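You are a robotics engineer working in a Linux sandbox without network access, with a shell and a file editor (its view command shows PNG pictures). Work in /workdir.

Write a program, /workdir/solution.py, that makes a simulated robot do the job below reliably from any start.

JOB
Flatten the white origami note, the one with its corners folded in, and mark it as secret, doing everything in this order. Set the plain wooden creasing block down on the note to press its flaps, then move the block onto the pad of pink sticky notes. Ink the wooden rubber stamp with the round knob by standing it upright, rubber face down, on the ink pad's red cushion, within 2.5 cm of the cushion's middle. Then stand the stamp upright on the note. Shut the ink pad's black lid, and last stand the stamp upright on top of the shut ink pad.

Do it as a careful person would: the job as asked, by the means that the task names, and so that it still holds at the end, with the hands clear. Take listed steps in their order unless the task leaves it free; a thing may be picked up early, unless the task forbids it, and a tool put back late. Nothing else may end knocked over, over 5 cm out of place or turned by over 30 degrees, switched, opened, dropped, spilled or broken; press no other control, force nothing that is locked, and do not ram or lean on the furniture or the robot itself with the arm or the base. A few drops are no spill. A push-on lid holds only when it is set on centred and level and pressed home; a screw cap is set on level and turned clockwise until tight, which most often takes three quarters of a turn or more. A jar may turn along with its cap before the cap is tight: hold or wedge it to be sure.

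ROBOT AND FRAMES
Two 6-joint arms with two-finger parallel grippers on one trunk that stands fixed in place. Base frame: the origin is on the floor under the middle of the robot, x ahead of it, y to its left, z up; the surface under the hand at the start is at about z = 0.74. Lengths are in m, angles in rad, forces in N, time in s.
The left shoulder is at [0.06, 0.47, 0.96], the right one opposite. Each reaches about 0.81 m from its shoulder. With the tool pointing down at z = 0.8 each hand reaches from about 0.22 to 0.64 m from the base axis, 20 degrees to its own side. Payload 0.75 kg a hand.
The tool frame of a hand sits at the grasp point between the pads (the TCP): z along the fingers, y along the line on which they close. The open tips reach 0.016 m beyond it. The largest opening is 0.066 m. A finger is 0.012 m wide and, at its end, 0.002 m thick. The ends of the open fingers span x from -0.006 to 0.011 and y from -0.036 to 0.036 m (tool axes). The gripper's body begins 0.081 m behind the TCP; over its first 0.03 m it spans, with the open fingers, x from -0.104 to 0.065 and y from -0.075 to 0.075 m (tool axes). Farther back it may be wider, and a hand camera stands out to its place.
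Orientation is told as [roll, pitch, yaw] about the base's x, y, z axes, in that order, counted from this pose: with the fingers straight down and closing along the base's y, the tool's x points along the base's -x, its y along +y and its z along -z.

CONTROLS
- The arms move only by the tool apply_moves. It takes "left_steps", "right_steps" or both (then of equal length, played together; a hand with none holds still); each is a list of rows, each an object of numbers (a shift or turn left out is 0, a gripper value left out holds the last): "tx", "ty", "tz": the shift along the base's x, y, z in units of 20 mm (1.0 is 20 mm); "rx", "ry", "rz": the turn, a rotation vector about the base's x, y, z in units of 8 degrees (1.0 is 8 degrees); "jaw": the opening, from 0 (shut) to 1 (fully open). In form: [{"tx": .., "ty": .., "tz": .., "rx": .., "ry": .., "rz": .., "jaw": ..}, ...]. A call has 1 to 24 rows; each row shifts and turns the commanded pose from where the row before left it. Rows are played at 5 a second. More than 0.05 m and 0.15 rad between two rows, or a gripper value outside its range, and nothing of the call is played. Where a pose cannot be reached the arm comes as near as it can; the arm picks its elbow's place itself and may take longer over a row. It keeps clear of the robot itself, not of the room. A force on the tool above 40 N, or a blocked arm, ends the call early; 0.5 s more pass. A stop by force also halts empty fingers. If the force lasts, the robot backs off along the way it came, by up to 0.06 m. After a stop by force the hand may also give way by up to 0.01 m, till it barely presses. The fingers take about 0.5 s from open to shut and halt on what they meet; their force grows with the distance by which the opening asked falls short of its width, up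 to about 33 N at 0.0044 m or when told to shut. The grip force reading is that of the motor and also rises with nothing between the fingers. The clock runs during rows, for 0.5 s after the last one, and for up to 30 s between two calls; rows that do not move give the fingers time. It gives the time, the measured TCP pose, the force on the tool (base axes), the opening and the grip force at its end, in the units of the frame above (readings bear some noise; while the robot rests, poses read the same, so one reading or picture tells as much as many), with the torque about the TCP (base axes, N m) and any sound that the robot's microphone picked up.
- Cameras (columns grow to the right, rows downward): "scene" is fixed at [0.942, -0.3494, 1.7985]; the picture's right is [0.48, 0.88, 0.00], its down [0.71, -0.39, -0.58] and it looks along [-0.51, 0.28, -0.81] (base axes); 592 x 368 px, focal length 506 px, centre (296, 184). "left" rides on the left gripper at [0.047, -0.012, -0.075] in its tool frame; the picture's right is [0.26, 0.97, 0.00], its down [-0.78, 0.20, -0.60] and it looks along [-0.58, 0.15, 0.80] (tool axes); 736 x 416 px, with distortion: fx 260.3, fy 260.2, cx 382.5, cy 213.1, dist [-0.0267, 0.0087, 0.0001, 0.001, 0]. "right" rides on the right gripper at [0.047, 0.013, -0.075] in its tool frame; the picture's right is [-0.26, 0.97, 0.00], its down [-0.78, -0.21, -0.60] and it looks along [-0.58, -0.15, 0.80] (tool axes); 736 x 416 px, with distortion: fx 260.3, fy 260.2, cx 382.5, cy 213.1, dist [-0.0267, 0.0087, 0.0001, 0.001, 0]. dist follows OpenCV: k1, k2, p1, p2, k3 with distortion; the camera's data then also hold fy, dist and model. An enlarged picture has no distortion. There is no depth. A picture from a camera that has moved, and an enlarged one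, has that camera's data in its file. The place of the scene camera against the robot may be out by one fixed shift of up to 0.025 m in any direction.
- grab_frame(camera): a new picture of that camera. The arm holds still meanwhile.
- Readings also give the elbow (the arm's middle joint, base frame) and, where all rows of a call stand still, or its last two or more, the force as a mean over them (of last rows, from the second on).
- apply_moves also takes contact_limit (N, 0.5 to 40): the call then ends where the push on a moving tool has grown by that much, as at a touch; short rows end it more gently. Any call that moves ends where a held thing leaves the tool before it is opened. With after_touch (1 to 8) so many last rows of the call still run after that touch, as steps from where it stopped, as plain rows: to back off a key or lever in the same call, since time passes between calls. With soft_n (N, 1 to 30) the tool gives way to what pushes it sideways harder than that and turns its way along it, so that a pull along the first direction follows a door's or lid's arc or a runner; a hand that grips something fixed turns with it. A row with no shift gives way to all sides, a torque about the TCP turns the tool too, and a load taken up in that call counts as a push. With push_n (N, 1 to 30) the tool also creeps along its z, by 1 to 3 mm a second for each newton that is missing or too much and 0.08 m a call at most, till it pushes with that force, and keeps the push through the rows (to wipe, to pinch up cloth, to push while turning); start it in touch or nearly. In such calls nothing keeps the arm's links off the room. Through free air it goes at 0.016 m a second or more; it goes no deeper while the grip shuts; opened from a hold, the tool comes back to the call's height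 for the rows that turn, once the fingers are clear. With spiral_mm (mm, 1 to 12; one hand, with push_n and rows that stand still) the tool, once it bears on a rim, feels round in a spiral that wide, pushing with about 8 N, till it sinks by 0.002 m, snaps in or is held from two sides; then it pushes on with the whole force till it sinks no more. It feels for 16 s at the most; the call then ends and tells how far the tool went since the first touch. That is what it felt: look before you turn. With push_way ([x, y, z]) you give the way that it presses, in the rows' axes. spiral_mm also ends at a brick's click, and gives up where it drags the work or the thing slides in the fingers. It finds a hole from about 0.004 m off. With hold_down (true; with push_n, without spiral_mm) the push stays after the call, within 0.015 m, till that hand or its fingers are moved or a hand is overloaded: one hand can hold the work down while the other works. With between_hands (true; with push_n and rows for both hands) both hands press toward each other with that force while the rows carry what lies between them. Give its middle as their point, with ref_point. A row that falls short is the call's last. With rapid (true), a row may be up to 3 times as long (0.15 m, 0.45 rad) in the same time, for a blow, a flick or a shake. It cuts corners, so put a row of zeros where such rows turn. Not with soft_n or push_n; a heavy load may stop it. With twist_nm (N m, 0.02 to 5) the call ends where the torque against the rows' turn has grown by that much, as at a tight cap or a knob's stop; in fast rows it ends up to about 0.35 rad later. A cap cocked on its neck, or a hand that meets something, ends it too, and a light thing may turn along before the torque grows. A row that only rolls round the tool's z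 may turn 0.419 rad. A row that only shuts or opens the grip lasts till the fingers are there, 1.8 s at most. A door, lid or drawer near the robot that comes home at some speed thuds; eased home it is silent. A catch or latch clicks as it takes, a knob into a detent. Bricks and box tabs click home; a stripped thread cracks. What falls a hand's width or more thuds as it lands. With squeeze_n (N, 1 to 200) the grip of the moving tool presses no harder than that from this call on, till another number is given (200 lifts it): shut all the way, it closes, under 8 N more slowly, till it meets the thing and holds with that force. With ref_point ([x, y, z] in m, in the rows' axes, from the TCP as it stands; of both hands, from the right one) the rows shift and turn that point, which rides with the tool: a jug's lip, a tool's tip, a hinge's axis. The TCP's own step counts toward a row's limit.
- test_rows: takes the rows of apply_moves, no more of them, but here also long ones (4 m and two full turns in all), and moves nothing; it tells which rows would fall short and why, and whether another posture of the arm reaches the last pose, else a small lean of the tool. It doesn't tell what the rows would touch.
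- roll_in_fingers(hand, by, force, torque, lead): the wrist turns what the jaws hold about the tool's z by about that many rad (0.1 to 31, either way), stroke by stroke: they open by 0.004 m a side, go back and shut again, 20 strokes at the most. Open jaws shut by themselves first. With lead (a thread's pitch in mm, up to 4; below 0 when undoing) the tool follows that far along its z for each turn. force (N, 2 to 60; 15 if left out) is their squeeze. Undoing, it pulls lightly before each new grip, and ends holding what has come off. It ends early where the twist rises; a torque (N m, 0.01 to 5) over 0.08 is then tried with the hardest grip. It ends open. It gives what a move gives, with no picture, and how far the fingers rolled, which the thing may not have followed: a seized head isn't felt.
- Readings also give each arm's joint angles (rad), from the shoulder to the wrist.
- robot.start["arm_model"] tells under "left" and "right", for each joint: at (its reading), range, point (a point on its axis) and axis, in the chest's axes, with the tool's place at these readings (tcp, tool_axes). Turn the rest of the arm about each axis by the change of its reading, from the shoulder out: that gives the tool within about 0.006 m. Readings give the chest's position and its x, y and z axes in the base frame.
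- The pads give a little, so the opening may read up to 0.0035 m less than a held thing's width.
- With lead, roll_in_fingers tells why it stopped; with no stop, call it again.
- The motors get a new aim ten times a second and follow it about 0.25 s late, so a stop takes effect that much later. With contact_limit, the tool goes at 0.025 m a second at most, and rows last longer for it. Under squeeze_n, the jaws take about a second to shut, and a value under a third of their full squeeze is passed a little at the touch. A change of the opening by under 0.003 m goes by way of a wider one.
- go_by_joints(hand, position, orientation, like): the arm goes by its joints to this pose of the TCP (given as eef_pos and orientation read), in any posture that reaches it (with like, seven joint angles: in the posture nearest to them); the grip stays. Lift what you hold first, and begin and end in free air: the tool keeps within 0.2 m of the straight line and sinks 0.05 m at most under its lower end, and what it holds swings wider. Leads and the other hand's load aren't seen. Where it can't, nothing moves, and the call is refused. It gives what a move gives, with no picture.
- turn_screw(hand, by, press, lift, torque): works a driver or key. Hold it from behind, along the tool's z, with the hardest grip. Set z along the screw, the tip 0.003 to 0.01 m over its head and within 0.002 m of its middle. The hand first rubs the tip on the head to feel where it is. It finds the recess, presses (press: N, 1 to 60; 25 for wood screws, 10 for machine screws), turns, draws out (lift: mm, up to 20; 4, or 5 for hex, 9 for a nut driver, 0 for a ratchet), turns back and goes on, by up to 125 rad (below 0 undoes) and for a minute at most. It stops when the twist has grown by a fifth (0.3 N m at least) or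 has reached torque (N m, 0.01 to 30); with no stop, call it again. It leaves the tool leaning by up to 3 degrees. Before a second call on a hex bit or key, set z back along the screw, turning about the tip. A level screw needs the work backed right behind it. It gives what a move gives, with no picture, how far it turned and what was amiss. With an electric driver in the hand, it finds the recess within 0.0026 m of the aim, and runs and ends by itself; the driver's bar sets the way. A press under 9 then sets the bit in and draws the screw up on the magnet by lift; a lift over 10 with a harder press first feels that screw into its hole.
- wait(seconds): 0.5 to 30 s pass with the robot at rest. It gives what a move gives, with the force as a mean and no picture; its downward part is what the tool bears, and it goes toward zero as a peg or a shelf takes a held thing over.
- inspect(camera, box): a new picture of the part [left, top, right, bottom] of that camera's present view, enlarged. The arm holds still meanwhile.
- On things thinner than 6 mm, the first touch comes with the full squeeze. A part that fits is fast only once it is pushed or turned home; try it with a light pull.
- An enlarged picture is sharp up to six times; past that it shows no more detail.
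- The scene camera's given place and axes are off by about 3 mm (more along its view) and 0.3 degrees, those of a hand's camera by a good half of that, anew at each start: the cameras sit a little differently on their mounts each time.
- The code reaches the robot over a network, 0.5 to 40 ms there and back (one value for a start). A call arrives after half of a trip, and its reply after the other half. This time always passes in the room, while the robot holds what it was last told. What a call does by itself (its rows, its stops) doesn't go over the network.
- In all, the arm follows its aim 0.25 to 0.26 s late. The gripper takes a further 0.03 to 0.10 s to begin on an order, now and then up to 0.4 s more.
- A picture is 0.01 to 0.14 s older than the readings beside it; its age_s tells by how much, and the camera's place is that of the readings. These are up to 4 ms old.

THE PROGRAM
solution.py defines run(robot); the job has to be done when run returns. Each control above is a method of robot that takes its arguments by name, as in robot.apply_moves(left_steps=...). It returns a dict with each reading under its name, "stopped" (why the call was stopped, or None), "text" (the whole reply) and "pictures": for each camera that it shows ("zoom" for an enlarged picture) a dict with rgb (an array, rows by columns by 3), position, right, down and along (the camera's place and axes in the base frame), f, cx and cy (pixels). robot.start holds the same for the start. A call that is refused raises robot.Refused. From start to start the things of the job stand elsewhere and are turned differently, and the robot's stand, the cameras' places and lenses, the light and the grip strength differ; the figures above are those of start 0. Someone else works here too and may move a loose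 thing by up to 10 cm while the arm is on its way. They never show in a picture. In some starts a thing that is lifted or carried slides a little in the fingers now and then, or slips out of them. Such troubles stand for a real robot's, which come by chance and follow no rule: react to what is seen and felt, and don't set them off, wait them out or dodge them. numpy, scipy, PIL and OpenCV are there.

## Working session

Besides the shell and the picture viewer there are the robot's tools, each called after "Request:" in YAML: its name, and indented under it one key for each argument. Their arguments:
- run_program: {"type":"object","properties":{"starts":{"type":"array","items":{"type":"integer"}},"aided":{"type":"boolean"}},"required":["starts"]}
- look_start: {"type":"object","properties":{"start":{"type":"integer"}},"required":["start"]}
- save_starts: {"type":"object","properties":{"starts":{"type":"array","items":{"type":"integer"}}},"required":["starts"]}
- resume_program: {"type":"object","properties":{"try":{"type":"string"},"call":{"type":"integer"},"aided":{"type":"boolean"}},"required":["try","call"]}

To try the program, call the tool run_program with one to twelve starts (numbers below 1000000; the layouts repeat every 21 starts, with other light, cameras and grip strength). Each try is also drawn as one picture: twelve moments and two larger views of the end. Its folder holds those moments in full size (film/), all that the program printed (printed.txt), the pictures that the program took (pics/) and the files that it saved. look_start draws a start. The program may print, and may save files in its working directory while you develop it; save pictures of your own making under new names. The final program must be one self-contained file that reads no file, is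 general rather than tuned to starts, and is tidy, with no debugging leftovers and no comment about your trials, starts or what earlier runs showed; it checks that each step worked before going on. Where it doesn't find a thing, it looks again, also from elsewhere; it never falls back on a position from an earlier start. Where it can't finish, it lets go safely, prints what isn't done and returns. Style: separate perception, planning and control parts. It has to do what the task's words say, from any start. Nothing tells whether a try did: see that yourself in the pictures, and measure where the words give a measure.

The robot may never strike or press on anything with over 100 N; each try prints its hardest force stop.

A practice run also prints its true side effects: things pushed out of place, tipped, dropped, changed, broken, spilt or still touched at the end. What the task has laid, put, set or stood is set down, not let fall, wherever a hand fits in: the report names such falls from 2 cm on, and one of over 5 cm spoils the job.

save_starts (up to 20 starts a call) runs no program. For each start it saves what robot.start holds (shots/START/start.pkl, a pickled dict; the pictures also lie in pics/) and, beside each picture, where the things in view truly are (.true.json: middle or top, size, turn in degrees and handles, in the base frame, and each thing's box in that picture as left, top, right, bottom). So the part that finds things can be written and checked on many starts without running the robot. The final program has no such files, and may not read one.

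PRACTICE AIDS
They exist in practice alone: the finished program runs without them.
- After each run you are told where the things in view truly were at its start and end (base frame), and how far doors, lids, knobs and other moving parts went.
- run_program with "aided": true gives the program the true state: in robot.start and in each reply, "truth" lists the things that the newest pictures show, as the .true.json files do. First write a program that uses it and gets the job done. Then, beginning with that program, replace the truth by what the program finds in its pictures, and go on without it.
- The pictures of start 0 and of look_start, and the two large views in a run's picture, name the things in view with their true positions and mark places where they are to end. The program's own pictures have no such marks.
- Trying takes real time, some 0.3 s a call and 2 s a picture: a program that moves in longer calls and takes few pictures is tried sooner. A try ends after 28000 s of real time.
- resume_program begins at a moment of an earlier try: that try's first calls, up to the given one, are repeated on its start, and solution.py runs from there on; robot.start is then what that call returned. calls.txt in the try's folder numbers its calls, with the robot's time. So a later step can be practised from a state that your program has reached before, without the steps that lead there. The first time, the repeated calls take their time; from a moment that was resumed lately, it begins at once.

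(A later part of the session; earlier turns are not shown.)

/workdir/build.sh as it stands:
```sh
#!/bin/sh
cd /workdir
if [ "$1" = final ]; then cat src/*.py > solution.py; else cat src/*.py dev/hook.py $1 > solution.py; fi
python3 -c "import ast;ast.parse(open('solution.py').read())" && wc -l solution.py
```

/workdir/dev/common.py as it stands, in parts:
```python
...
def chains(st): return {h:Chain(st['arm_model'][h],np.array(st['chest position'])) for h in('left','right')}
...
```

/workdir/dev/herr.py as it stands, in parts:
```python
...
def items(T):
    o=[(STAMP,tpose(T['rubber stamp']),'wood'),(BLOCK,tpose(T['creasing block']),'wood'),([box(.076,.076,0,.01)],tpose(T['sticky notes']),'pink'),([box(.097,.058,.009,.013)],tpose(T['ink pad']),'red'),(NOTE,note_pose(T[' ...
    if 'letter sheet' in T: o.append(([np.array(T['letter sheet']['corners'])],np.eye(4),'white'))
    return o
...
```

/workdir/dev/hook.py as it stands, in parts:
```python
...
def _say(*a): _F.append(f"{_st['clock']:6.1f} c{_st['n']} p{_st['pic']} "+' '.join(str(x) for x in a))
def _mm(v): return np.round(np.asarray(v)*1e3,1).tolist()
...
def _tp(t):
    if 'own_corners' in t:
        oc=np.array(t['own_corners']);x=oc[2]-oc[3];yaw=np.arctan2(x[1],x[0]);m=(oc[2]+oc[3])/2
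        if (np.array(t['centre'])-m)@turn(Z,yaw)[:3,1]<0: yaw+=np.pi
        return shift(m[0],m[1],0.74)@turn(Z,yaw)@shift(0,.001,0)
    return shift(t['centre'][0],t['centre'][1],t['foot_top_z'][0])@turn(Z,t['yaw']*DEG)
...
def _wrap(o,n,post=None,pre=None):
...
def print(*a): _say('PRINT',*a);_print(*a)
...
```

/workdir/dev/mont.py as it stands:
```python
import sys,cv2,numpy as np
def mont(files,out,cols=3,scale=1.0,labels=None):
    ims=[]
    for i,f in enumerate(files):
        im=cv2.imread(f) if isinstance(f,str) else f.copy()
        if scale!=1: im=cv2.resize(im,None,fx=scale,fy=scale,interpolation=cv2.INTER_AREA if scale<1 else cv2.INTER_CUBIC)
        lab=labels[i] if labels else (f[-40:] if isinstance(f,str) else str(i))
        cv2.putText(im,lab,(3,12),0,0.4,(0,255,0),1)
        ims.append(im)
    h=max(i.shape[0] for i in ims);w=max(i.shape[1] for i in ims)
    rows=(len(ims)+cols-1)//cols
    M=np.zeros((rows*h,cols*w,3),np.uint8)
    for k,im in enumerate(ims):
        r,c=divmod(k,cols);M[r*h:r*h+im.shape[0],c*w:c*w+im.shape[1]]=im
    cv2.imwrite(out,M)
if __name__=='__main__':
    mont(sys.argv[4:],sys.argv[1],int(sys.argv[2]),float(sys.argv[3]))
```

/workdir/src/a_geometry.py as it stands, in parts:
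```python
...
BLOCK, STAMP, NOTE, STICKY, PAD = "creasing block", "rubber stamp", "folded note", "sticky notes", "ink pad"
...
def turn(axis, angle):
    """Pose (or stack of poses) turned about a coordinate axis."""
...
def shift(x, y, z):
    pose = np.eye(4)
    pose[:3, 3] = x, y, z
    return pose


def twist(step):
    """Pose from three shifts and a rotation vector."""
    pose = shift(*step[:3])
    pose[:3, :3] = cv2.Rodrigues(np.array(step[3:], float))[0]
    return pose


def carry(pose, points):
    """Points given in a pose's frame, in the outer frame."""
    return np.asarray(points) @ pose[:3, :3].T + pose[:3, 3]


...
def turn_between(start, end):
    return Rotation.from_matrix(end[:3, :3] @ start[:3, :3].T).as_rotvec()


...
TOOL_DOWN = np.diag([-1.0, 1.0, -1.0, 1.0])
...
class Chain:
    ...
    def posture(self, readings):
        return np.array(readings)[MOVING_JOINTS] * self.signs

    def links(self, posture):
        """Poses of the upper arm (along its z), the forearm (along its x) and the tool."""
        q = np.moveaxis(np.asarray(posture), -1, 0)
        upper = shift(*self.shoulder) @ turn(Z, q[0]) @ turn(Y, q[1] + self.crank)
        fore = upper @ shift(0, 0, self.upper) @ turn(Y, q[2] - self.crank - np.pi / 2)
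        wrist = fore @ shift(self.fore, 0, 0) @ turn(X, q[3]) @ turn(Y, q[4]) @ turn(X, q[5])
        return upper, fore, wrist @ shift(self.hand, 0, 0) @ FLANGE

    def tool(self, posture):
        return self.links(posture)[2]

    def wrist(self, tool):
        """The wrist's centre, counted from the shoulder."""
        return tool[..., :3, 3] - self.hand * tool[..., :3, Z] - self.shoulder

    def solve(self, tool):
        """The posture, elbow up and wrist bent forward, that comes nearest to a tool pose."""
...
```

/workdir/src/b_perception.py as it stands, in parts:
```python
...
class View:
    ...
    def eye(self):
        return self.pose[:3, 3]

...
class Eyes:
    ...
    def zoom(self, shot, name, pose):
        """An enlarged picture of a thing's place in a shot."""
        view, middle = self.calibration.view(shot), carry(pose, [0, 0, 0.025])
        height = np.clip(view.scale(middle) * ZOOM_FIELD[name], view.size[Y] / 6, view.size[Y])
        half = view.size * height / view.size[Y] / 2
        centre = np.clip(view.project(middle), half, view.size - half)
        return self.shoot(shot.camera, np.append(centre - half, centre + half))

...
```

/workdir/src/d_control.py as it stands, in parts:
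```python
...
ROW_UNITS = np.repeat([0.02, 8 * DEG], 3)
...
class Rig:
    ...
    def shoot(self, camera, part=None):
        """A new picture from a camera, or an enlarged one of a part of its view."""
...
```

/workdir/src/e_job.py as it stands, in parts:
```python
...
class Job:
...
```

View /workdir/dev/v/m1.png

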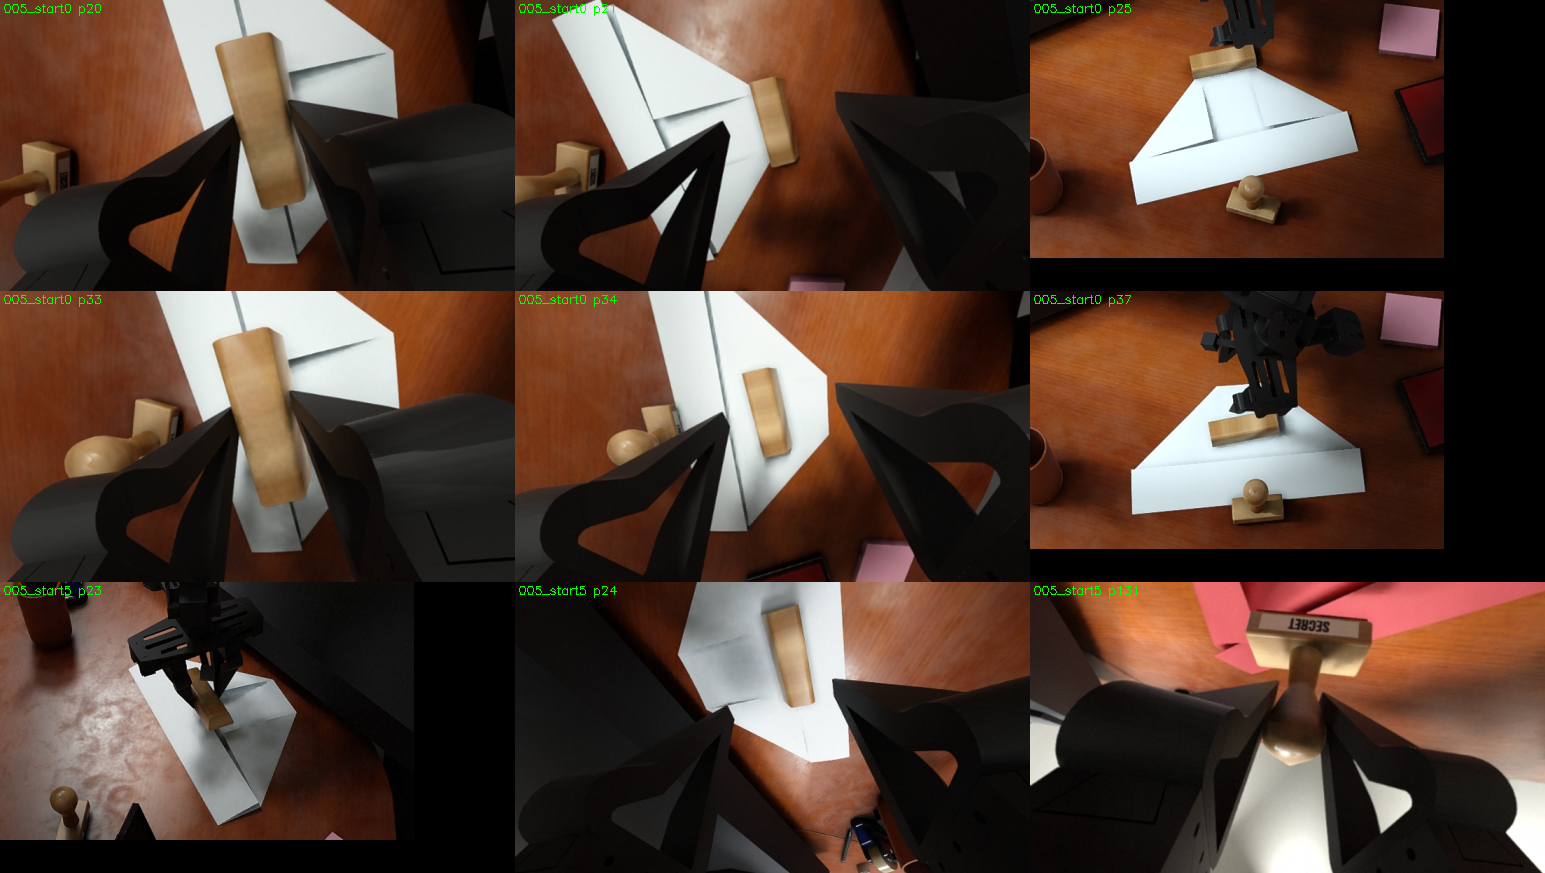

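```bash
cd /workdir && sed 's/, /,/g; s/  */ /g' runs/005_start5/trace.txt | awk '$1>66 && $1<103' | cut -c1-170; echo ...; sed 's/, /,/g; s/  */ /g' runs/005_start5/trace.txt | awk '$1>252 && $1<290' | grep -v search_at| cut -c1-170
```

```text
 67.2 c43 p23 mv r by [-3.1,0.1,-1.0] miss [-0.1,1.2,0.4] 0.7 z 64.4 F [8.1,11.6,-6.5] op 31.6
 69.1 c44 p23 mv r by [0.1,-1.2,-33.6] miss [-1.7,-1.2,-1.0] 0.4 z 29.8 F [-2.8,-2.9,4.2] op 31.6
 70.0 c45 p23 mv r by [1.7,1.2,1.0] miss [1.0,0.7,-0.0] 0.3 z 30.8 F [-2.2,-1.6,-2.1] op 31.6
 71.2 c46 p23 mv r by [-1.0,-0.7,-4.0] miss [0.2,1.9,2.2] 0.4 z 29.0 F [2.0,1.5,3.5] op 31.6
 72.3 c47 p23 mv r by [-0.2,-1.9,-4.0] miss [0.4,-2.2,0.0] 0.3 z 25.0 F [0.0,0.4,4.8] op 31.6
 73.4 c48 p23 mv r by [-0.4,2.2,-4.0] miss [-0.6,0.3,1.0] 0.2 z 22.0 F [-6.6,-8.6,10.4] op 31.6
 74.5 c49 p23 mv r by [0.6,-0.3,-4.0] miss [0.7,1.5,4.3] 0.4 z 22.3 F [-5.8,-9.9,15.4] op 31.6
 74.5 c49 p23 borne at [0.7,1.5,-2.5]
 77.3 c50 p23 jaw r 0.06 -> 60.1 0.0 drift [0.2,-0.2,-0.0]
 79.0 c51 p23 mv r by [0.0,0.0,97.7] miss [-1.3,1.1,-7.4] 0.7 z 112.6 F [-1.7,0.0,-10.4] op 60.1
 80.5 c53 p24 track (24,'right') block 1.08 (s0.99 f0.92 v0.99) err [-1.0,-0.6,-0.6] yaw -0 lean 0/0 
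 80.5 c54 p25 track (25,'right') note 0.92 (s0.88 f0.86 v0.45) err [-0.1,0.8,0.2] yaw 1 lean 1/None 
 80.5 c55 p26 PLAN creasing block -> sticky notes right cost 0.8 tilt 30 side 0 
 94.8 c56 p26 mv r by [3.6,4.9,6.1] miss [0.2,-3.8,0.4] 1.0 z 120.4 F [-8.5,-14.1,-0.5] op 60.1
 94.8 c57 p27 track (27,'right') block 1.09 (s1.00 f0.94 v0.99) err [2.2,1.9,-1.8] yaw -0 lean 1/0 
 96.4 c58 p27 mv r by [2.8,6.3,-66.6] miss [-0.2,-1.0,1.4] 0.4 z 55.2 F [2.2,1.5,4.7] op 60.1
 96.4 c59 p28 track (28,'right') block 1.09 (s0.99 f0.95 v0.99) err [2.1,1.8,-2.1] yaw -0 lean 1/0 
 98.2 c60 p28 mv r by [0.1,0.8,-36.7] miss [-0.4,0.7,-1.0] 0.4 z 17.5 F [-6.2,-12.0,5.5] op 60.1
 98.2 c61 p29 track (29,'right') block 1.02 (s0.94 f0.82 v0.99) err [2.2,1.2,-2.6] yaw -0 lean 1/0 
 98.2 c62 p30 track (30,'right') block 1.02 (s0.94 f0.82 v0.99) err [2.2,1.2,-2.5] yaw -0 lean 2/0 
 100.3 c63 p30 jaw r 0 -> 33.1 22.6 drift [-0.2,1.2,-1.4]
 102.2 c64 p30 mv r by [0.5,-2.4,45.1] miss [-0.7,-4.1,-3.0] 1.3 z 58.2 F [-1.5,-0.8,-8.8] op 33.1
 102.2 c65 p31 find_in_hand (31,'right') block 0.95 (s0.88 f0.85 v0.81) err [2.2,1.0,-1.4] yaw 0 lean 4/2 d [2.6,-1.7,-0.6] [2.3,0.9,1.2] 
 102.2 c65 p31 PRINT Trying again,as the sticky notes is out of reach with this grip.
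...
 254.7 c206 p110 mv l by [154.4,284.6,31.3] miss [-2.1,1.5,1.4] 0.5 z 261.4 F [-8.8,0.8,-4.0] op 60.5
 258.8 c207 p110 mv r by [165.3,159.7,-28.8] miss [-1.8,0.3,-1.1] 1.2 z 228.9 F [-18.6,-9.0,-5.6] op 60.1
 258.8 c208 p111 track (111,'right') note 0.00 (s0.94 f0.00 v0.56) err [-0.0,0.5,-0.8] yaw 0 lean 0/None UNSURE
 258.8 c210 p113 track (113,'sceneZ') note 0.01 (s0.49 f0.06 v0.99) err [4.0,1.0,0.2] yaw 3 lean 1/None UNSURE
 258.8 c218 p121 track (111,'right') note 0.80 (s0.76 f0.94 v0.44) err [355.3,406.6,0.1] yaw -161 lean 0/None 
 258.8 c221 p124 track (124,'sceneZ') stamp 0.81 (s0.76 f0.56 v0.99) err [2.3,-0.3,-1.2] yaw 1 lean 0/0 
 258.8 c221 p124 PLAN rubber stamp -> folded note left cost 1.5 tilt 40 side 0 
 269.6 c222 p124 mv r by [-165.6,-161.7,31.1] miss [1.7,-0.9,1.5] 1.2 z 261.5 F [13.5,3.5,0.6] op 60.1
 274.2 c223 p124 mv l by [-35.2,-597.3,-142.3] miss [-0.6,-0.9,1.7] 0.8 z 121.7 F [-8.6,25.7,1.5] op 60.5
 274.2 c224 p125 track (125,'left') stamp 0.59 (s0.94 f0.76 v0.30) err [2.2,-1.1,-2.2] yaw 14 lean 0/0 UNSURE
 274.2 c226 p127 track (127,'sceneZ') stamp 0.78 (s0.73 f0.80 v0.61) err [-2.7,-7.3,-1.2] yaw 1 lean 0/0 
 274.2 c226 p127 track (125,'left') stamp 0.58 (s0.93 f0.76 v0.30) err [2.2,-1.1,-2.2] yaw 13 lean 0/0 UNSURE
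 275.6 c227 p127 mv l by [-4.5,-6.1,-31.9] miss [0.8,-1.8,0.8] 0.8 z 90.6 F [-7.3,26.5,2.5] op 60.5
 276.5 c228 p127 mv l by [-0.8,1.8,-0.8] miss [0.6,0.7,-0.7] 0.4 z 89.1 F [-2.5,8.9,-1.7] op 60.5
 276.5 c229 p128 track (128,'left') stamp 0.97 (s0.93 f0.63 v0.62) err [1.6,0.3,-1.8] yaw 1 lean 1/0 
 278.3 c230 p128 mv l by [3.9,6.8,-34.9] miss [-0.1,0.5,0.7] 0.4 z 54.9 F [0.4,-6.0,3.9] op 60.5
 278.3 c231 p129 track (129,'left') stamp 0.97 (s0.94 f0.40 v0.99) err [1.9,0.0,-1.6] yaw 0 lean 1/0 
 278.3 c232 p130 track (130,'left') stamp 0.98 (s0.94 f0.40 v0.99) err [1.9,0.1,-1.6] yaw 0 lean 1/0 
 280.4 c233 p130 jaw l 0 -> 23.8 21.8 drift [1.4,2.6,-4.8]
 282.4 c234 p130 mv l by [-0.9,-3.7,47.4] miss [-1.2,-1.2,-6.4] 0.5 z 91.1 F [-0.5,0.8,-8.4] op 23.8
 282.4 c235 p131 find_in_hand (131,'left') stamp 1.01 (s0.97 f0.45 v0.77) err [1.2,0.0,-1.2] yaw 2 lean 1/1 d [-5.0,0.1,-3.2] [1.2,-0.4,-0.1] 
 289.6 c237 p131 mv l by [365.6,415.6,-3.7] miss [-1.0,1.3,7.0] 1.4 z 94.4 F [-23.2,4.7,2.4] op 23.8
 289.6 c238 p132 find_in_hand (132,'left') stamp 1.04 (s0.98 f0.78 v0.78) err [-0.0,-0.8,0.4] yaw 0 lean 1/1 d [-0.3,0.2,-0.2] [0.9,0.4,0.5] 
 289.6 c239 p133 track (133,'left') note 0.37 (s0.50 f0.74 v0.32) err [346.1,402.7,-1.0] yaw -162 lean 0/None UNSURE
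 289.6 c241 p135 track (135,'sceneZ') note 0.00 (s0.00 f0.00 v0.00) err [351.8,406.1,0.1] yaw -161 lean 0/None UNSURE
 289.6 c243 p137 PRINT Trying again,as the folded note is out of sight.
```

```bash
cd /workdir && cat > dev/x_note.py <<'E'
def _probe(r,c,s,rows):
    n=_T.get(NOTE)
    if n and norm(s.tool[:2,3]-n['centre'][:2])<0.15 and s.tool[2,3]<0.86:
        sh=_J[0].eyes.zoom(_J[1],STAMP,shift(*s.tool[:2,3],0.73));n=_T[NOTE]
        _say('TRUE note',n['centre'],[c[2] for c in n['own_corners']],'block',_T[BLOCK]['centre'],_T[BLOCK]['tilt'],'rel',_mm(carry(inv(_tp(n)),_T[BLOCK]['centre'])))
_wrap(Arm,'_play',_probe)
_J=[]
_steps=Job.steps
def _s(self):
    _J.extend([self,self.rig.shoot('scene')]);return _steps(self)[:2]
Job.steps=_s
E
./build.sh dev/x_note.py
cat > dev/tr.sh <<'E'
#!/bin/sh
# run from to [grep]
sed 's/, /,/g; s/  */ /g; s/np.float64//g' /workdir/runs/$1/trace.txt | awk -v a=${2:-0} -v b=${3:-9999} '$1>=a && $1<=b' | grep -E "${4:-.}" | cut -c1-${W:-170}
E
chmod +x dev/tr.sh
```

```text
1684 solution.py
```

Request:
run_program:
  starts: [0,3,4]
  aided: true

```text
start 0: the program ran to its end; ended at 127 s after 102 calls; force stops 0; side effects: none; picture: runs/006_start0/film.png
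truly, at the start (base frame, m): creasing block middle [0.469, -0.259, 0.752], turned 123.0 degrees; folded note middle [0.319, -0.135, 0.744], its own corners [[0.331, -0.103, 0.761], [0.314, -0.169, 0.76], [0.292, -0.272, 0.752], [0.362, -0.002, 0.751]], 58% lying open; sticky notes middle [0.4, 0.11, 0.745], turned 53.0 degrees; rubber stamp middle [0.525, -0.189, 0.777], turned -135.0 degrees; ink pad middle [0.53, 0.068, 0.746], turned -11.0 degrees; ink pad lid middle [0.54, 0.117, 0.784], turned to 100.1 degrees (shut 0.0, open 178.0); pencil middle [0.402, -0.417, 0.827], turned -134.0 degrees; colored pencil middle [0.396, -0.422, 0.826], turned -135.0 degrees; colored pencil middle [0.39, -0.428, 0.827], turned -136.0 degrees; pencil pot middle [0.383, -0.409, 0.788], turned -135.0 degrees; eraser middle [0.354, -0.443, 0.749], turned -79.0 degrees; tape spool middle [0.333, -0.491, 0.784], turned -65.0 degrees; tape roll middle [0.332, -0.487, 0.783], turned -65.0 degrees; tape dispenser middle [0.333, -0.49, 0.768], turned -65.0 degrees; pen cap middle [0.286, -0.486, 0.745], turned 157.0 degrees; letter sheet middle [0.668, 0.287, 0.74], its own corners [[0.637, 0.46, 0.74], [0.492, 0.3, 0.74], [0.7, 0.113, 0.74], [0.844, 0.273, 0.74]], 100% lying open
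truly, at the end (base frame, m): creasing block middle [0.327, -0.133, 0.752], turned -103.0 degrees; folded note middle [0.329, -0.136, 0.741], its own corners [[0.342, -0.106, 0.74], [0.328, -0.169, 0.74], [0.305, -0.274, 0.743], [0.368, -0.002, 0.743]], 58% lying open; sticky notes middle [0.4, 0.11, 0.745], turned 53.0 degrees; rubber stamp middle [0.525, -0.189, 0.777], turned -135.0 degrees; ink pad middle [0.53, 0.068, 0.746], turned -11.0 degrees; ink pad lid middle [0.54, 0.117, 0.784], turned to 100.1 degrees (shut 0.0, open 178.0); colored pencil middle [0.39, -0.428, 0.827], turned -136.0 degrees; pencil middle [0.402, -0.417, 0.827], turned -134.0 degrees; colored pencil middle [0.396, -0.422, 0.826], turned -135.0 degrees; pencil pot middle [0.383, -0.409, 0.788], turned -135.0 degrees; tape spool middle [0.333, -0.491, 0.784], turned -65.0 degrees; tape roll middle [0.332, -0.487, 0.783], turned -65.0 degrees; eraser middle [0.354, -0.443, 0.749], turned -79.0 degrees; tape dispenser middle [0.333, -0.49, 0.768], turned -65.0 degrees; pen cap middle [0.286, -0.486, 0.745], turned 157.0 degrees; black pen middle [0.263, -0.54, 0.745], turned 157.0 degrees
truly, parts that move: ink pad lid turns from 0 (shut) to 178 (open) degrees: 100.1 at the start, 100.1 to 100.1 on the way, 100.1 at the end; crayon case lid turns from 0 (shut) to 115 (open) degrees: -0 at the start, -0 to -0 on the way, -0 at the end
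Trying again, as the folded note is out of reach with this grip.
Trying again, as the folded note is out of reach with this grip.

start 3: the program ran to its end; ended at 86 s after 73 calls; force stops 0; side effects: none; picture: runs/006_start3/film.png
truly, at the start (base frame, m): creasing block middle [0.426, -0.295, 0.752], turned -76.0 degrees; folded note middle [0.319, -0.135, 0.744], its own corners [[0.331, -0.103, 0.761], [0.314, -0.169, 0.76], [0.292, -0.272, 0.752], [0.362, -0.002, 0.751]], 58% lying open; sticky notes middle [0.518, 0.192, 0.745], turned 142.0 degrees; rubber stamp middle [0.626, -0.111, 0.777], turned -135.0 degrees; ink pad middle [0.486, 0.053, 0.746], turned 12.0 degrees; ink pad lid middle [0.475, 0.102, 0.784], turned to 100.1 degrees (shut 0.0, open 178.0); pencil middle [0.402, -0.417, 0.827], turned -134.0 degrees; colored pencil middle [0.396, -0.422, 0.826], turned -135.0 degrees; colored pencil middle [0.39, -0.428, 0.827], turned -136.0 degrees; pencil pot middle [0.383, -0.409, 0.788], turned -135.0 degrees; eraser middle [0.354, -0.443, 0.749], turned -79.0 degrees; tape spool middle [0.333, -0.491, 0.784], turned -65.0 degrees; tape roll middle [0.332, -0.487, 0.783], turned -65.0 degrees; tape dispenser middle [0.333, -0.49, 0.768], turned -65.0 degrees; pen cap middle [0.286, -0.486, 0.745], turned 157.0 degrees
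truly, at the end (base frame, m): creasing block middle [0.331, -0.136, 0.753], turned -107.0 degrees; folded note middle [0.331, -0.135, 0.741], its own corners [[0.345, -0.105, 0.74], [0.329, -0.169, 0.74], [0.305, -0.273, 0.743], [0.372, -0.002, 0.743]], 58% lying open; sticky notes middle [0.518, 0.192, 0.745], turned 142.0 degrees; rubber stamp middle [0.626, -0.111, 0.777], turned -135.0 degrees; ink pad middle [0.486, 0.053, 0.746], turned 12.0 degrees; ink pad lid middle [0.475, 0.102, 0.784], turned to 100.1 degrees (shut 0.0, open 178.0); colored pencil middle [0.39, -0.428, 0.827], turned -136.0 degrees; colored pencil middle [0.396, -0.422, 0.826], turned -135.0 degrees; pencil middle [0.402, -0.417, 0.827], turned -134.0 degrees; tape spool middle [0.333, -0.491, 0.784], turned -65.0 degrees; tape roll middle [0.332, -0.487, 0.783], turned -65.0 degrees; pencil pot middle [0.383, -0.409, 0.788], turned -135.0 degrees; tape dispenser middle [0.333, -0.49, 0.768], turned -65.0 degrees; eraser middle [0.354, -0.443, 0.749], turned -79.0 degrees; pen cap middle [0.286, -0.486, 0.745], turned 157.0 degrees; black pen middle [0.263, -0.54, 0.745], turned 157.0 degrees
truly, parts that move: ink pad lid turns from 0 (shut) to 178 (open) degrees: 100.1 at the start, 100.1 to 100.1 on the way, 100.1 at the end; crayon case lid turns from 0 (shut) to 115 (open) degrees: -0 at the start, -0 to -0 on the way, -0 at the end

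start 4: the program ran to its end; ended at 86 s after 65 calls; force stops 0; side effects: none; picture: runs/006_start4/film.png
truly, at the start (base frame, m): creasing block middle [0.495, -0.304, 0.752], turned 77.0 degrees; folded note middle [0.283, -0.1, 0.744], its own corners [[0.296, -0.067, 0.761], [0.279, -0.134, 0.76], [0.257, -0.237, 0.752], [0.327, 0.033, 0.751]], 58% lying open; sticky notes middle [0.25, 0.095, 0.745], turned 8.0 degrees; rubber stamp middle [0.478, -0.222, 0.777], turned -135.0 degrees; ink pad middle [0.432, 0.074, 0.746], turned -102.0 degrees; ink pad lid middle [0.481, 0.064, 0.784], turned to 100.1 degrees (shut 0.0, open 178.0); pencil middle [0.367, -0.381, 0.827], turned -134.0 degrees; colored pencil middle [0.361, -0.387, 0.826], turned -135.0 degrees; colored pencil middle [0.355, -0.393, 0.827], turned -136.0 degrees; pencil pot middle [0.348, -0.374, 0.788], turned -135.0 degrees; tape spool middle [0.298, -0.455, 0.784], turned -65.0 degrees; tape roll middle [0.296, -0.451, 0.783], turned -65.0 degrees; tape dispenser middle [0.297, -0.455, 0.768], turned -65.0 degrees; black pen middle [0.228, -0.504, 0.745], turned 157.0 degrees
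truly, at the end (base frame, m): creasing block middle [0.284, -0.098, 0.753], turned 77.0 degrees; folded note middle [0.281, -0.102, 0.741], its own corners [[0.295, -0.073, 0.74], [0.278, -0.136, 0.74], [0.251, -0.239, 0.744], [0.325, 0.03, 0.743]], 58% lying open; sticky notes middle [0.25, 0.095, 0.745], turned 8.0 degrees; rubber stamp middle [0.478, -0.222, 0.777], turned -135.0 degrees; ink pad middle [0.432, 0.074, 0.746], turned -102.0 degrees; ink pad lid middle [0.481, 0.064, 0.784], turned to 100.1 degrees (shut 0.0, open 178.0); colored pencil middle [0.355, -0.393, 0.827], turned -136.0 degrees; pencil middle [0.367, -0.381, 0.827], turned -134.0 degrees; colored pencil middle [0.361, -0.387, 0.826], turned -135.0 degrees; pencil pot middle [0.348, -0.374, 0.788], turned -135.0 degrees; tape spool middle [0.298, -0.455, 0.784], turned -65.0 degrees; tape roll middle [0.296, -0.451, 0.783], turned -65.0 degrees; eraser middle [0.319, -0.407, 0.749], turned -79.0 degrees; tape dispenser middle [0.297, -0.455, 0.768], turned -65.0 degrees; black pen middle [0.228, -0.504, 0.745], turned 157.0 degrees; used-up tape core middle [0.237, -0.619, 0.749], turned -135.0 degrees
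truly, parts that move: ink pad lid turns from 0 (shut) to 178 (open) degrees: 100.1 at the start, 100.1 to 100.1 on the way, 100.1 at the end; crayon case lid turns from 0 (shut) to 115 (open) degrees: -0 at the start, -0 to -0 on the way, -0 at the end
```

```bash
cd /workdir && dev/tr.sh 006_start0 0 999 'in_hand|PLAN|PRINT'; for s in 0 3 4; do echo; dev/tr.sh 006_start$s 0 999 'TRUE|mv|jaw' | tail -17 | cut -d' ' -f5- | sed 's/miss.* z/z/' | paste - - | cut -c1-200; done
```

```text
 32.6 c25 p14 PLAN creasing block -> folded note right cost 1.2 tilt 20 side 0 
 57.4 c35 p19 find_in_hand (19,'right') block 1.05 (s1.00 f0.85 v0.62) err [-7.2,-3.6,1.5] yaw -1 lean 7/8 d [-0.0,2.6,-0.5] [5.6,-1.0,1.6] 
 57.4 c35 p19 PRINT Trying again,as the folded note is out of reach with this grip.
 68.8 c45 p22 PLAN creasing block -> folded note right cost 1.3 tilt 20 side 0 
 80.4 c55 p27 find_in_hand (27,'right') block 1.05 (s1.00 f0.85 v0.63) err [-7.3,-3.8,0.5] yaw -0 lean 7/8 d [0.7,2.3,0.1] [5.2,-0.5,1.6] 
 80.4 c55 p27 PRINT Trying again,as the folded note is out of reach with this grip.
 89.8 c64 p30 PLAN creasing block -> folded note right cost 2.0 tilt 20 side 0 
 101.8 c75 p35 find_in_hand (35,'right') block 1.05 (s1.00 f0.85 v0.63) err [-7.6,-4.0,0.9] yaw -1 lean 7/8 d [0.9,1.9,2.7] [6.1,0.1,2.1] 
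 109.4 c79 p37 find_in_hand (37,'right') block 1.04 (s0.98 f0.98 v0.64) err [-2.6,-4.6,-0.7] yaw 0 lean 6/4 d [0.7,1.3,0.7] [6.4,-0.4,2.4] 

TRUE note [0.319,-0.135,0.744] [0.761,0.76,0.752,0.751] block [0.32,-0.134,0.794] 3 rel [1.1,6.5,54.0]	mv r by [2.3,2.2,-2.6] z 63.1 F [-12.1,-14.1,1.4] op 28.4
TRUE note [0.319,-0.135,0.743] [0.748,0.749,0.75,0.749] block [0.32,-0.134,0.761] 3 rel [1.1,6.5,21.0]	mv r by [-0.5,-0.5,-33.0] z 29.6 F [0.4,1.1,5.1] op 28.4
TRUE note [0.319,-0.135,0.742] [0.744,0.744,0.747,0.746] block [0.32,-0.133,0.757] 2 rel [2.4,5.8,17.0]	mv r by [0.5,0.2,-4.0] z 25.7 F [-2.3,-3.1,3.8] op 28.4
TRUE note [0.319,-0.135,0.742] [0.741,0.741,0.744,0.743] block [0.32,-0.134,0.754] 2 rel [1.4,5.6,14.0]	mv r by [-0.1,-0.3,-4.0] z 23.4 F [-9.8,-10.4,4.8] op 28.4
TRUE note [0.32,-0.135,0.741] [0.74,0.74,0.743,0.743] block [0.321,-0.133,0.753] 3 rel [2.3,6.3,13.0]	mv r by [0.3,0.2,-4.0] z 21.8 F [-11.0,-11.3,7.6] op 28.4
TRUE note [0.32,-0.135,0.741] [0.74,0.74,0.743,0.743] block [0.321,-0.133,0.752] 2 rel [2.3,6.3,12.0]	mv r by [-0.6,0.2,-4.0] z 20.9 F [-10.9,-12.8,14.2] op 28.4
TRUE note [0.328,-0.136,0.741] [0.74,0.74,0.744,0.744] block [0.326,-0.133,0.753] 0 rel [2.2,9.7,13.0]	jaw r 0.06 -> 58.7 0.1 drift [-2.5,2.9,-2.8]
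TRUE note [0.329,-0.136,0.741] [0.74,0.74,0.743,0.743] block [0.327,-0.133,0.752] 0 rel [2.7,9.4,12.0]	mv r by [0.0,0.0,101.9] z 112.7 F [-1.7,-1.0,-8.9] op 59.6
mv r by [25.5,-286.2,146.0] z 259.3 F [12.9,3.4,2.8] op 59.6	

TRUE note [0.319,-0.135,0.744] [0.761,0.76,0.752,0.751] block [0.322,-0.135,0.798] 2 rel [0.7,4.3,58.0]	mv r by [-1.2,-0.3,-0.0] z 60.8 F [-13.4,-17.9,3.1] op 32.8
TRUE note [0.319,-0.135,0.743] [0.75,0.75,0.751,0.75] block [0.324,-0.135,0.762] 2 rel [1.2,2.4,22.0]	mv r by [1.4,-0.6,-37.1] z 24.7 F [-7.2,-9.9,5.3] op 32.8
TRUE note [0.319,-0.135,0.742] [0.745,0.745,0.748,0.747] block [0.321,-0.134,0.758] 2 rel [1.6,4.6,18.0]	mv r by [-1.4,0.2,-4.0] z 20.9 F [4.5,5.7,2.4] op 32.8
TRUE note [0.319,-0.135,0.742] [0.74,0.741,0.745,0.743] block [0.323,-0.136,0.754] 3 rel [0.2,2.2,14.0]	mv r by [2.3,-0.6,-4.0] z 16.1 F [-13.2,-18.6,4.6] op 32.8
TRUE note [0.32,-0.133,0.741] [0.74,0.74,0.746,0.744] block [0.323,-0.134,0.752] 1 rel [-0.9,2.9,12.0]	mv r by [0.0,2.0,-4.0] z 14.1 F [-1.8,-6.7,8.5] op 32.8
TRUE note [0.32,-0.133,0.742] [0.74,0.74,0.746,0.742] block [0.323,-0.134,0.752] 0 rel [-0.9,2.9,12.0]	mv r by [-0.7,-0.3,-4.0] z 14.8 F [2.7,4.0,14.0] op 32.8
TRUE note [0.331,-0.135,0.741] [0.74,0.74,0.743,0.744] block [0.331,-0.136,0.753] 0 rel [-0.3,6.6,13.0]	jaw r 0.06 -> 59.4 0.1 drift [-0.8,0.4,0.1]
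TRUE note [0.331,-0.135,0.741] [0.74,0.74,0.743,0.743] block [0.331,-0.136,0.753] 0 rel [-0.3,6.6,13.0]	mv r by [0.0,0.0,105.1] z 111.0 F [-3.3,-3.2,-8.2] op 59.6
mv r by [26.9,-367.3,147.6] z 260.7 F [13.3,-0.5,3.6] op 59.6	

TRUE note [0.283,-0.1,0.744] [0.761,0.76,0.752,0.751] block [0.287,-0.1,0.791] 4 rel [0.7,4.3,51.0]	mv r by [-2.0,-0.9,-4.4] z 58.0 F [9.2,16.5,-7.1] op 30.6
TRUE note [0.283,-0.1,0.743] [0.753,0.75,0.751,0.751] block [0.286,-0.102,0.764] 4 rel [-1.9,4.2,24.0]	mv r by [-0.2,-1.6,-30.3] z 30.8 F [3.0,3.8,6.0] op 30.6
TRUE note [0.283,-0.1,0.743] [0.749,0.747,0.748,0.75] block [0.288,-0.102,0.76] 4 rel [-1.2,1.8,20.0]	mv r by [1.3,1.1,-3.1] z 27.7 F [-8.6,-13.9,3.9] op 30.6
TRUE note [0.283,-0.099,0.742] [0.744,0.741,0.743,0.746] block [0.288,-0.101,0.756] 4 rel [-0.3,2.0,16.0]	mv r by [-0.4,0.4,-4.0] z 22.9 F [-7.6,-10.6,5.2] op 30.6
TRUE note [0.283,-0.1,0.742] [0.742,0.74,0.744,0.744] block [0.289,-0.1,0.754] 4 rel [1.4,1.4,14.0]	mv r by [-0.5,0.0,-4.0] z 20.8 F [-0.6,-0.5,8.0] op 30.6
TRUE note [0.283,-0.102,0.741] [0.74,0.74,0.744,0.743] block [0.289,-0.098,0.753] 3 rel [5.4,2.1,13.0]	mv r by [-2.0,0.1,-4.0] z 20.8 F [0.9,-0.8,12.4] op 30.6
TRUE note [0.282,-0.102,0.741] [0.74,0.74,0.744,0.743] block [0.285,-0.097,0.753] 0 rel [5.5,5.3,13.0]	jaw r 0.06 -> 59.5 0.1 drift [-1.1,-0.3,-4.8]
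TRUE note [0.281,-0.102,0.741] [0.74,0.74,0.744,0.743] block [0.284,-0.098,0.753] 0 rel [5.2,4.6,13.0]	mv r by [-0.0,0.0,103.9] z 116.1 F [-0.3,-3.3,-10.0] op 59.5
mv r by [68.4,-310.8,141.8] z 258.2 F [0.9,0.7,-10.8] op 59.5	
```

```bash
cd /workdir && cat > dev/fric2.py <<'E'
from common import *
def loads(ch,q):
    upper,fore,tool=ch.links(q);wrist,elbow=ch.wrist(tool),fore[:,:3,3]-ch.shoulder
    hand,pa=ch.hand*tool[:,:3,Z],upper[:,:3,Y];ba=(fore@turn(X,q[:,3]))[:,:3,Y];c=lambda a,l:np.cross(l,a)[:,2]
    tx=tool[:,:3,X]*.1
    return dict(e=c(pa,elbow),w=c(pa,wrist-elbow),h=c(pa,hand),r=c(fore[:,:3,X],hand),b=c(ba,hand),rx=c(fore[:,:3,X],tx),bx=c(ba,tx),zx=c(tool[:,:3,Z],tx))
def jac(ch,q):
    T=ch.tool(q);J=np.zeros((6,6))
    for j in range(6):
        T2=ch.tool(q+np.eye(6)[j]*1e-5);J[:,j]=np.r_[T2[:3,3]-T[:3,3],turn_between(T,T2)]/1e-5
    return J
def collect(runs):
  R=[];K=0
  for f in runs:
    D=pickle.load(open(f+'/log.pkl','rb'));st=D['start'];C=chains(st)
    for h,ch in C.items():
        q0=ch.posture(st[h+'_joint angles']);cmd=ch.tool(q0);cmd[:3,:3]=TOOL_DOWN[:3,:3];n=0
        for e in D['log']:
            if e['kind']!='call' or h+'_steps' not in e['args']: continue
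            if e['reply']['stopped']: break
            seq=[cmd]
            for r in e['args'][h+'_steps']:
                v=np.array([r.get(k,0) for k in('tx','ty','tz','rx','ry','rz')])*ROW_UNITS;c=cmd.copy();c[:3,3]+=v[:3];c[:3,:3]=twist(v)[:3,:3]@cmd[:3,:3];cmd=c;seq.append(c)
            q=ch.posture(e['reply'][h+'_joint angles']);Q=ch.solve(np.array(seq));dq=q-q0;q0=q
            if 'jaw' in e['args'][h+'_steps'][0] or e['ctx']=='lower': continue
            tail=Q[-1]-Q[max(0,len(Q)-4)];sg=e['slack'][h]
            ok=(abs(sg)==1)&(tail*sg>0.012)&((dq*sg>0.003)|(len(Q)>9))&((np.diff(Q[-3:],axis=0)*sg>0).all(0))
            J=jac(ch,q);tau=J.T@np.r_[e['reply'][h+'_contact_force'],e['reply'][h+'_moment']]
            R.append((K,Q[-1]-q,sg,ok,np.linalg.inv(J)[:,:3],q,tau,dq));n+=1
        K+=1
  return [np.array(x) for x in zip(*R)]+[ch]
if __name__=='__main__':
  k,lag,sg,ok,Ji,q,tau,dq,ch=collect([r for a in sys.argv[1:] for r in sorted(glob.glob(f'runs/{a}_*'))]);K=k.max()+1;L=loads(ch,q);one=np.ones(len(k))
  g=np.array([0*one,.3*L['e']+L['e']+L['w']+.4*L['h'],L['w']+.4*L['h'],L['r'],L['b'],0*one]).T
  ex=np.array([0*one,0*one,0*one,L['rx'],L['bx'],L['zx']]).T
  def res(x):
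    a,b,c,d,f=x[:30].reshape(5,6);o=x[30:30+3*K].reshape(K,3);s=x[30+3*K:].reshape(K,1)
    return (lag+np.einsum('nij,nj->ni',Ji,o[k])-(a+b*g+f*ex+(c+d*abs(g))*sg*(1+s[k])))*ok
  o=least_squares(lambda x:np.r_[res(x).ravel(),x[:30]*0.005,x[30:30+3*K]*.05,x[30+3*K:]*.01],np.zeros(30+4*K),loss='soft_l1',f_scale=0.001)
  print(o.x[:30].reshape(5,6)*1e3,'\n',o.x[30+3*K:]);r=res(o.x)*1e3;print('rms',np.sqrt((r**2).sum(0)/ok.sum(0)),ok.sum(0))
  for kk in range(K):
    m=k==kk
    if m.sum()>25: print(kk,m.sum(),'fric res',[round(float(np.median((r*sg)[m&ok[:,j],j])),1) for j in range(6)],'bias',[round(float(np.median(r[m&ok[:,j],j])),1) for j in range(6)],'tau',[round(float(np.median((tau*sg)[m&ok[:,j],j])),2) for j in range(6)])
  full=lag+np.einsum('nij,nj->ni',Ji,o.x[30:30+3*K].reshape(K,3)[k])
  for j in range(6):
    A=np.c_[one,g[:,j],tau[:,j]];c=np.linalg.lstsq(A,full[:,j],rcond=None)[0];print(j,'lag~tau',c*1e3,np.std(full[:,j]-A@c)*1e3, 'small-move res',np.median((r*sg)[ok[:,j]&(abs(dq[:,j])<0.03),j]))
E
python3 dev/fric2.py 005 006
```

```text
[[  1.35  13.91 -10.25   4.35  -0.38   0.2 ]
 [ -0.   -61.89   3.77  45.53  -7.1   -0.  ]
 [  2.55   8.93  11.42   3.33   4.81   2.26]
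 [  0.    23.59 -10.2    2.59  -7.03   0.  ]
 [  0.     0.    -0.   -81.5  -28.57  98.31]] 
 [-0.05 -0.04  0.03 -0.01 -0.06 -0.02 -0.07  0.03  0.13  0.05]
rms [3.86 4.06 7.73 7.67 7.05 8.19] [136 221 210 134 244 195]
1 68 fric res [-1.2, 0.2, -1.3, 0.1, 0.6, -0.1] bias [-3.4, 0.2, 1.3, -6.3, 0.5, 1.5] tau [-0.04, -1.41, -4.17, 0.08, 0.2, -0.02]
2 89 fric res [-0.8, 0.5, -0.5, -0.2, -1.6, 0.8] bias [2.6, 0.5, -0.3, 3.5, -0.5, -5.3] tau [-0.49, 0.58, -4.51, 0.01, 2.59, 0.04]
3 49 fric res [-0.8, 0.1, -0.7, 6.1, -0.5, -0.8] bias [-1.2, -0.8, -0.4, -0.8, 0.5, 0.8] tau [-0.33, -1.9, -4.21, -0.27, 0.67, -0.02]
0 lag~tau [ 0.59  0.   -1.57] 4.3311256565064244 small-move res -1.2903440891837048
1 lag~tau [  0.89 -19.51  -4.42] 17.342992695715072 small-move res -1.301031743818808
2 lag~tau [-9.18 -0.4  -1.85] 7.5118895573793925 small-move res -1.2452509462421104
3 lag~tau [ 2.07  1.59 -0.91] 9.530208797089296 small-move res 0.701412853995274
4 lag~tau [ 1.65 -6.52  0.77] 7.467830577939672 small-move res -1.298693740362662
5 lag~tau [ -0.12   0.   -10.55] 9.00629562075744 small-move res -1.4735354510321648
```

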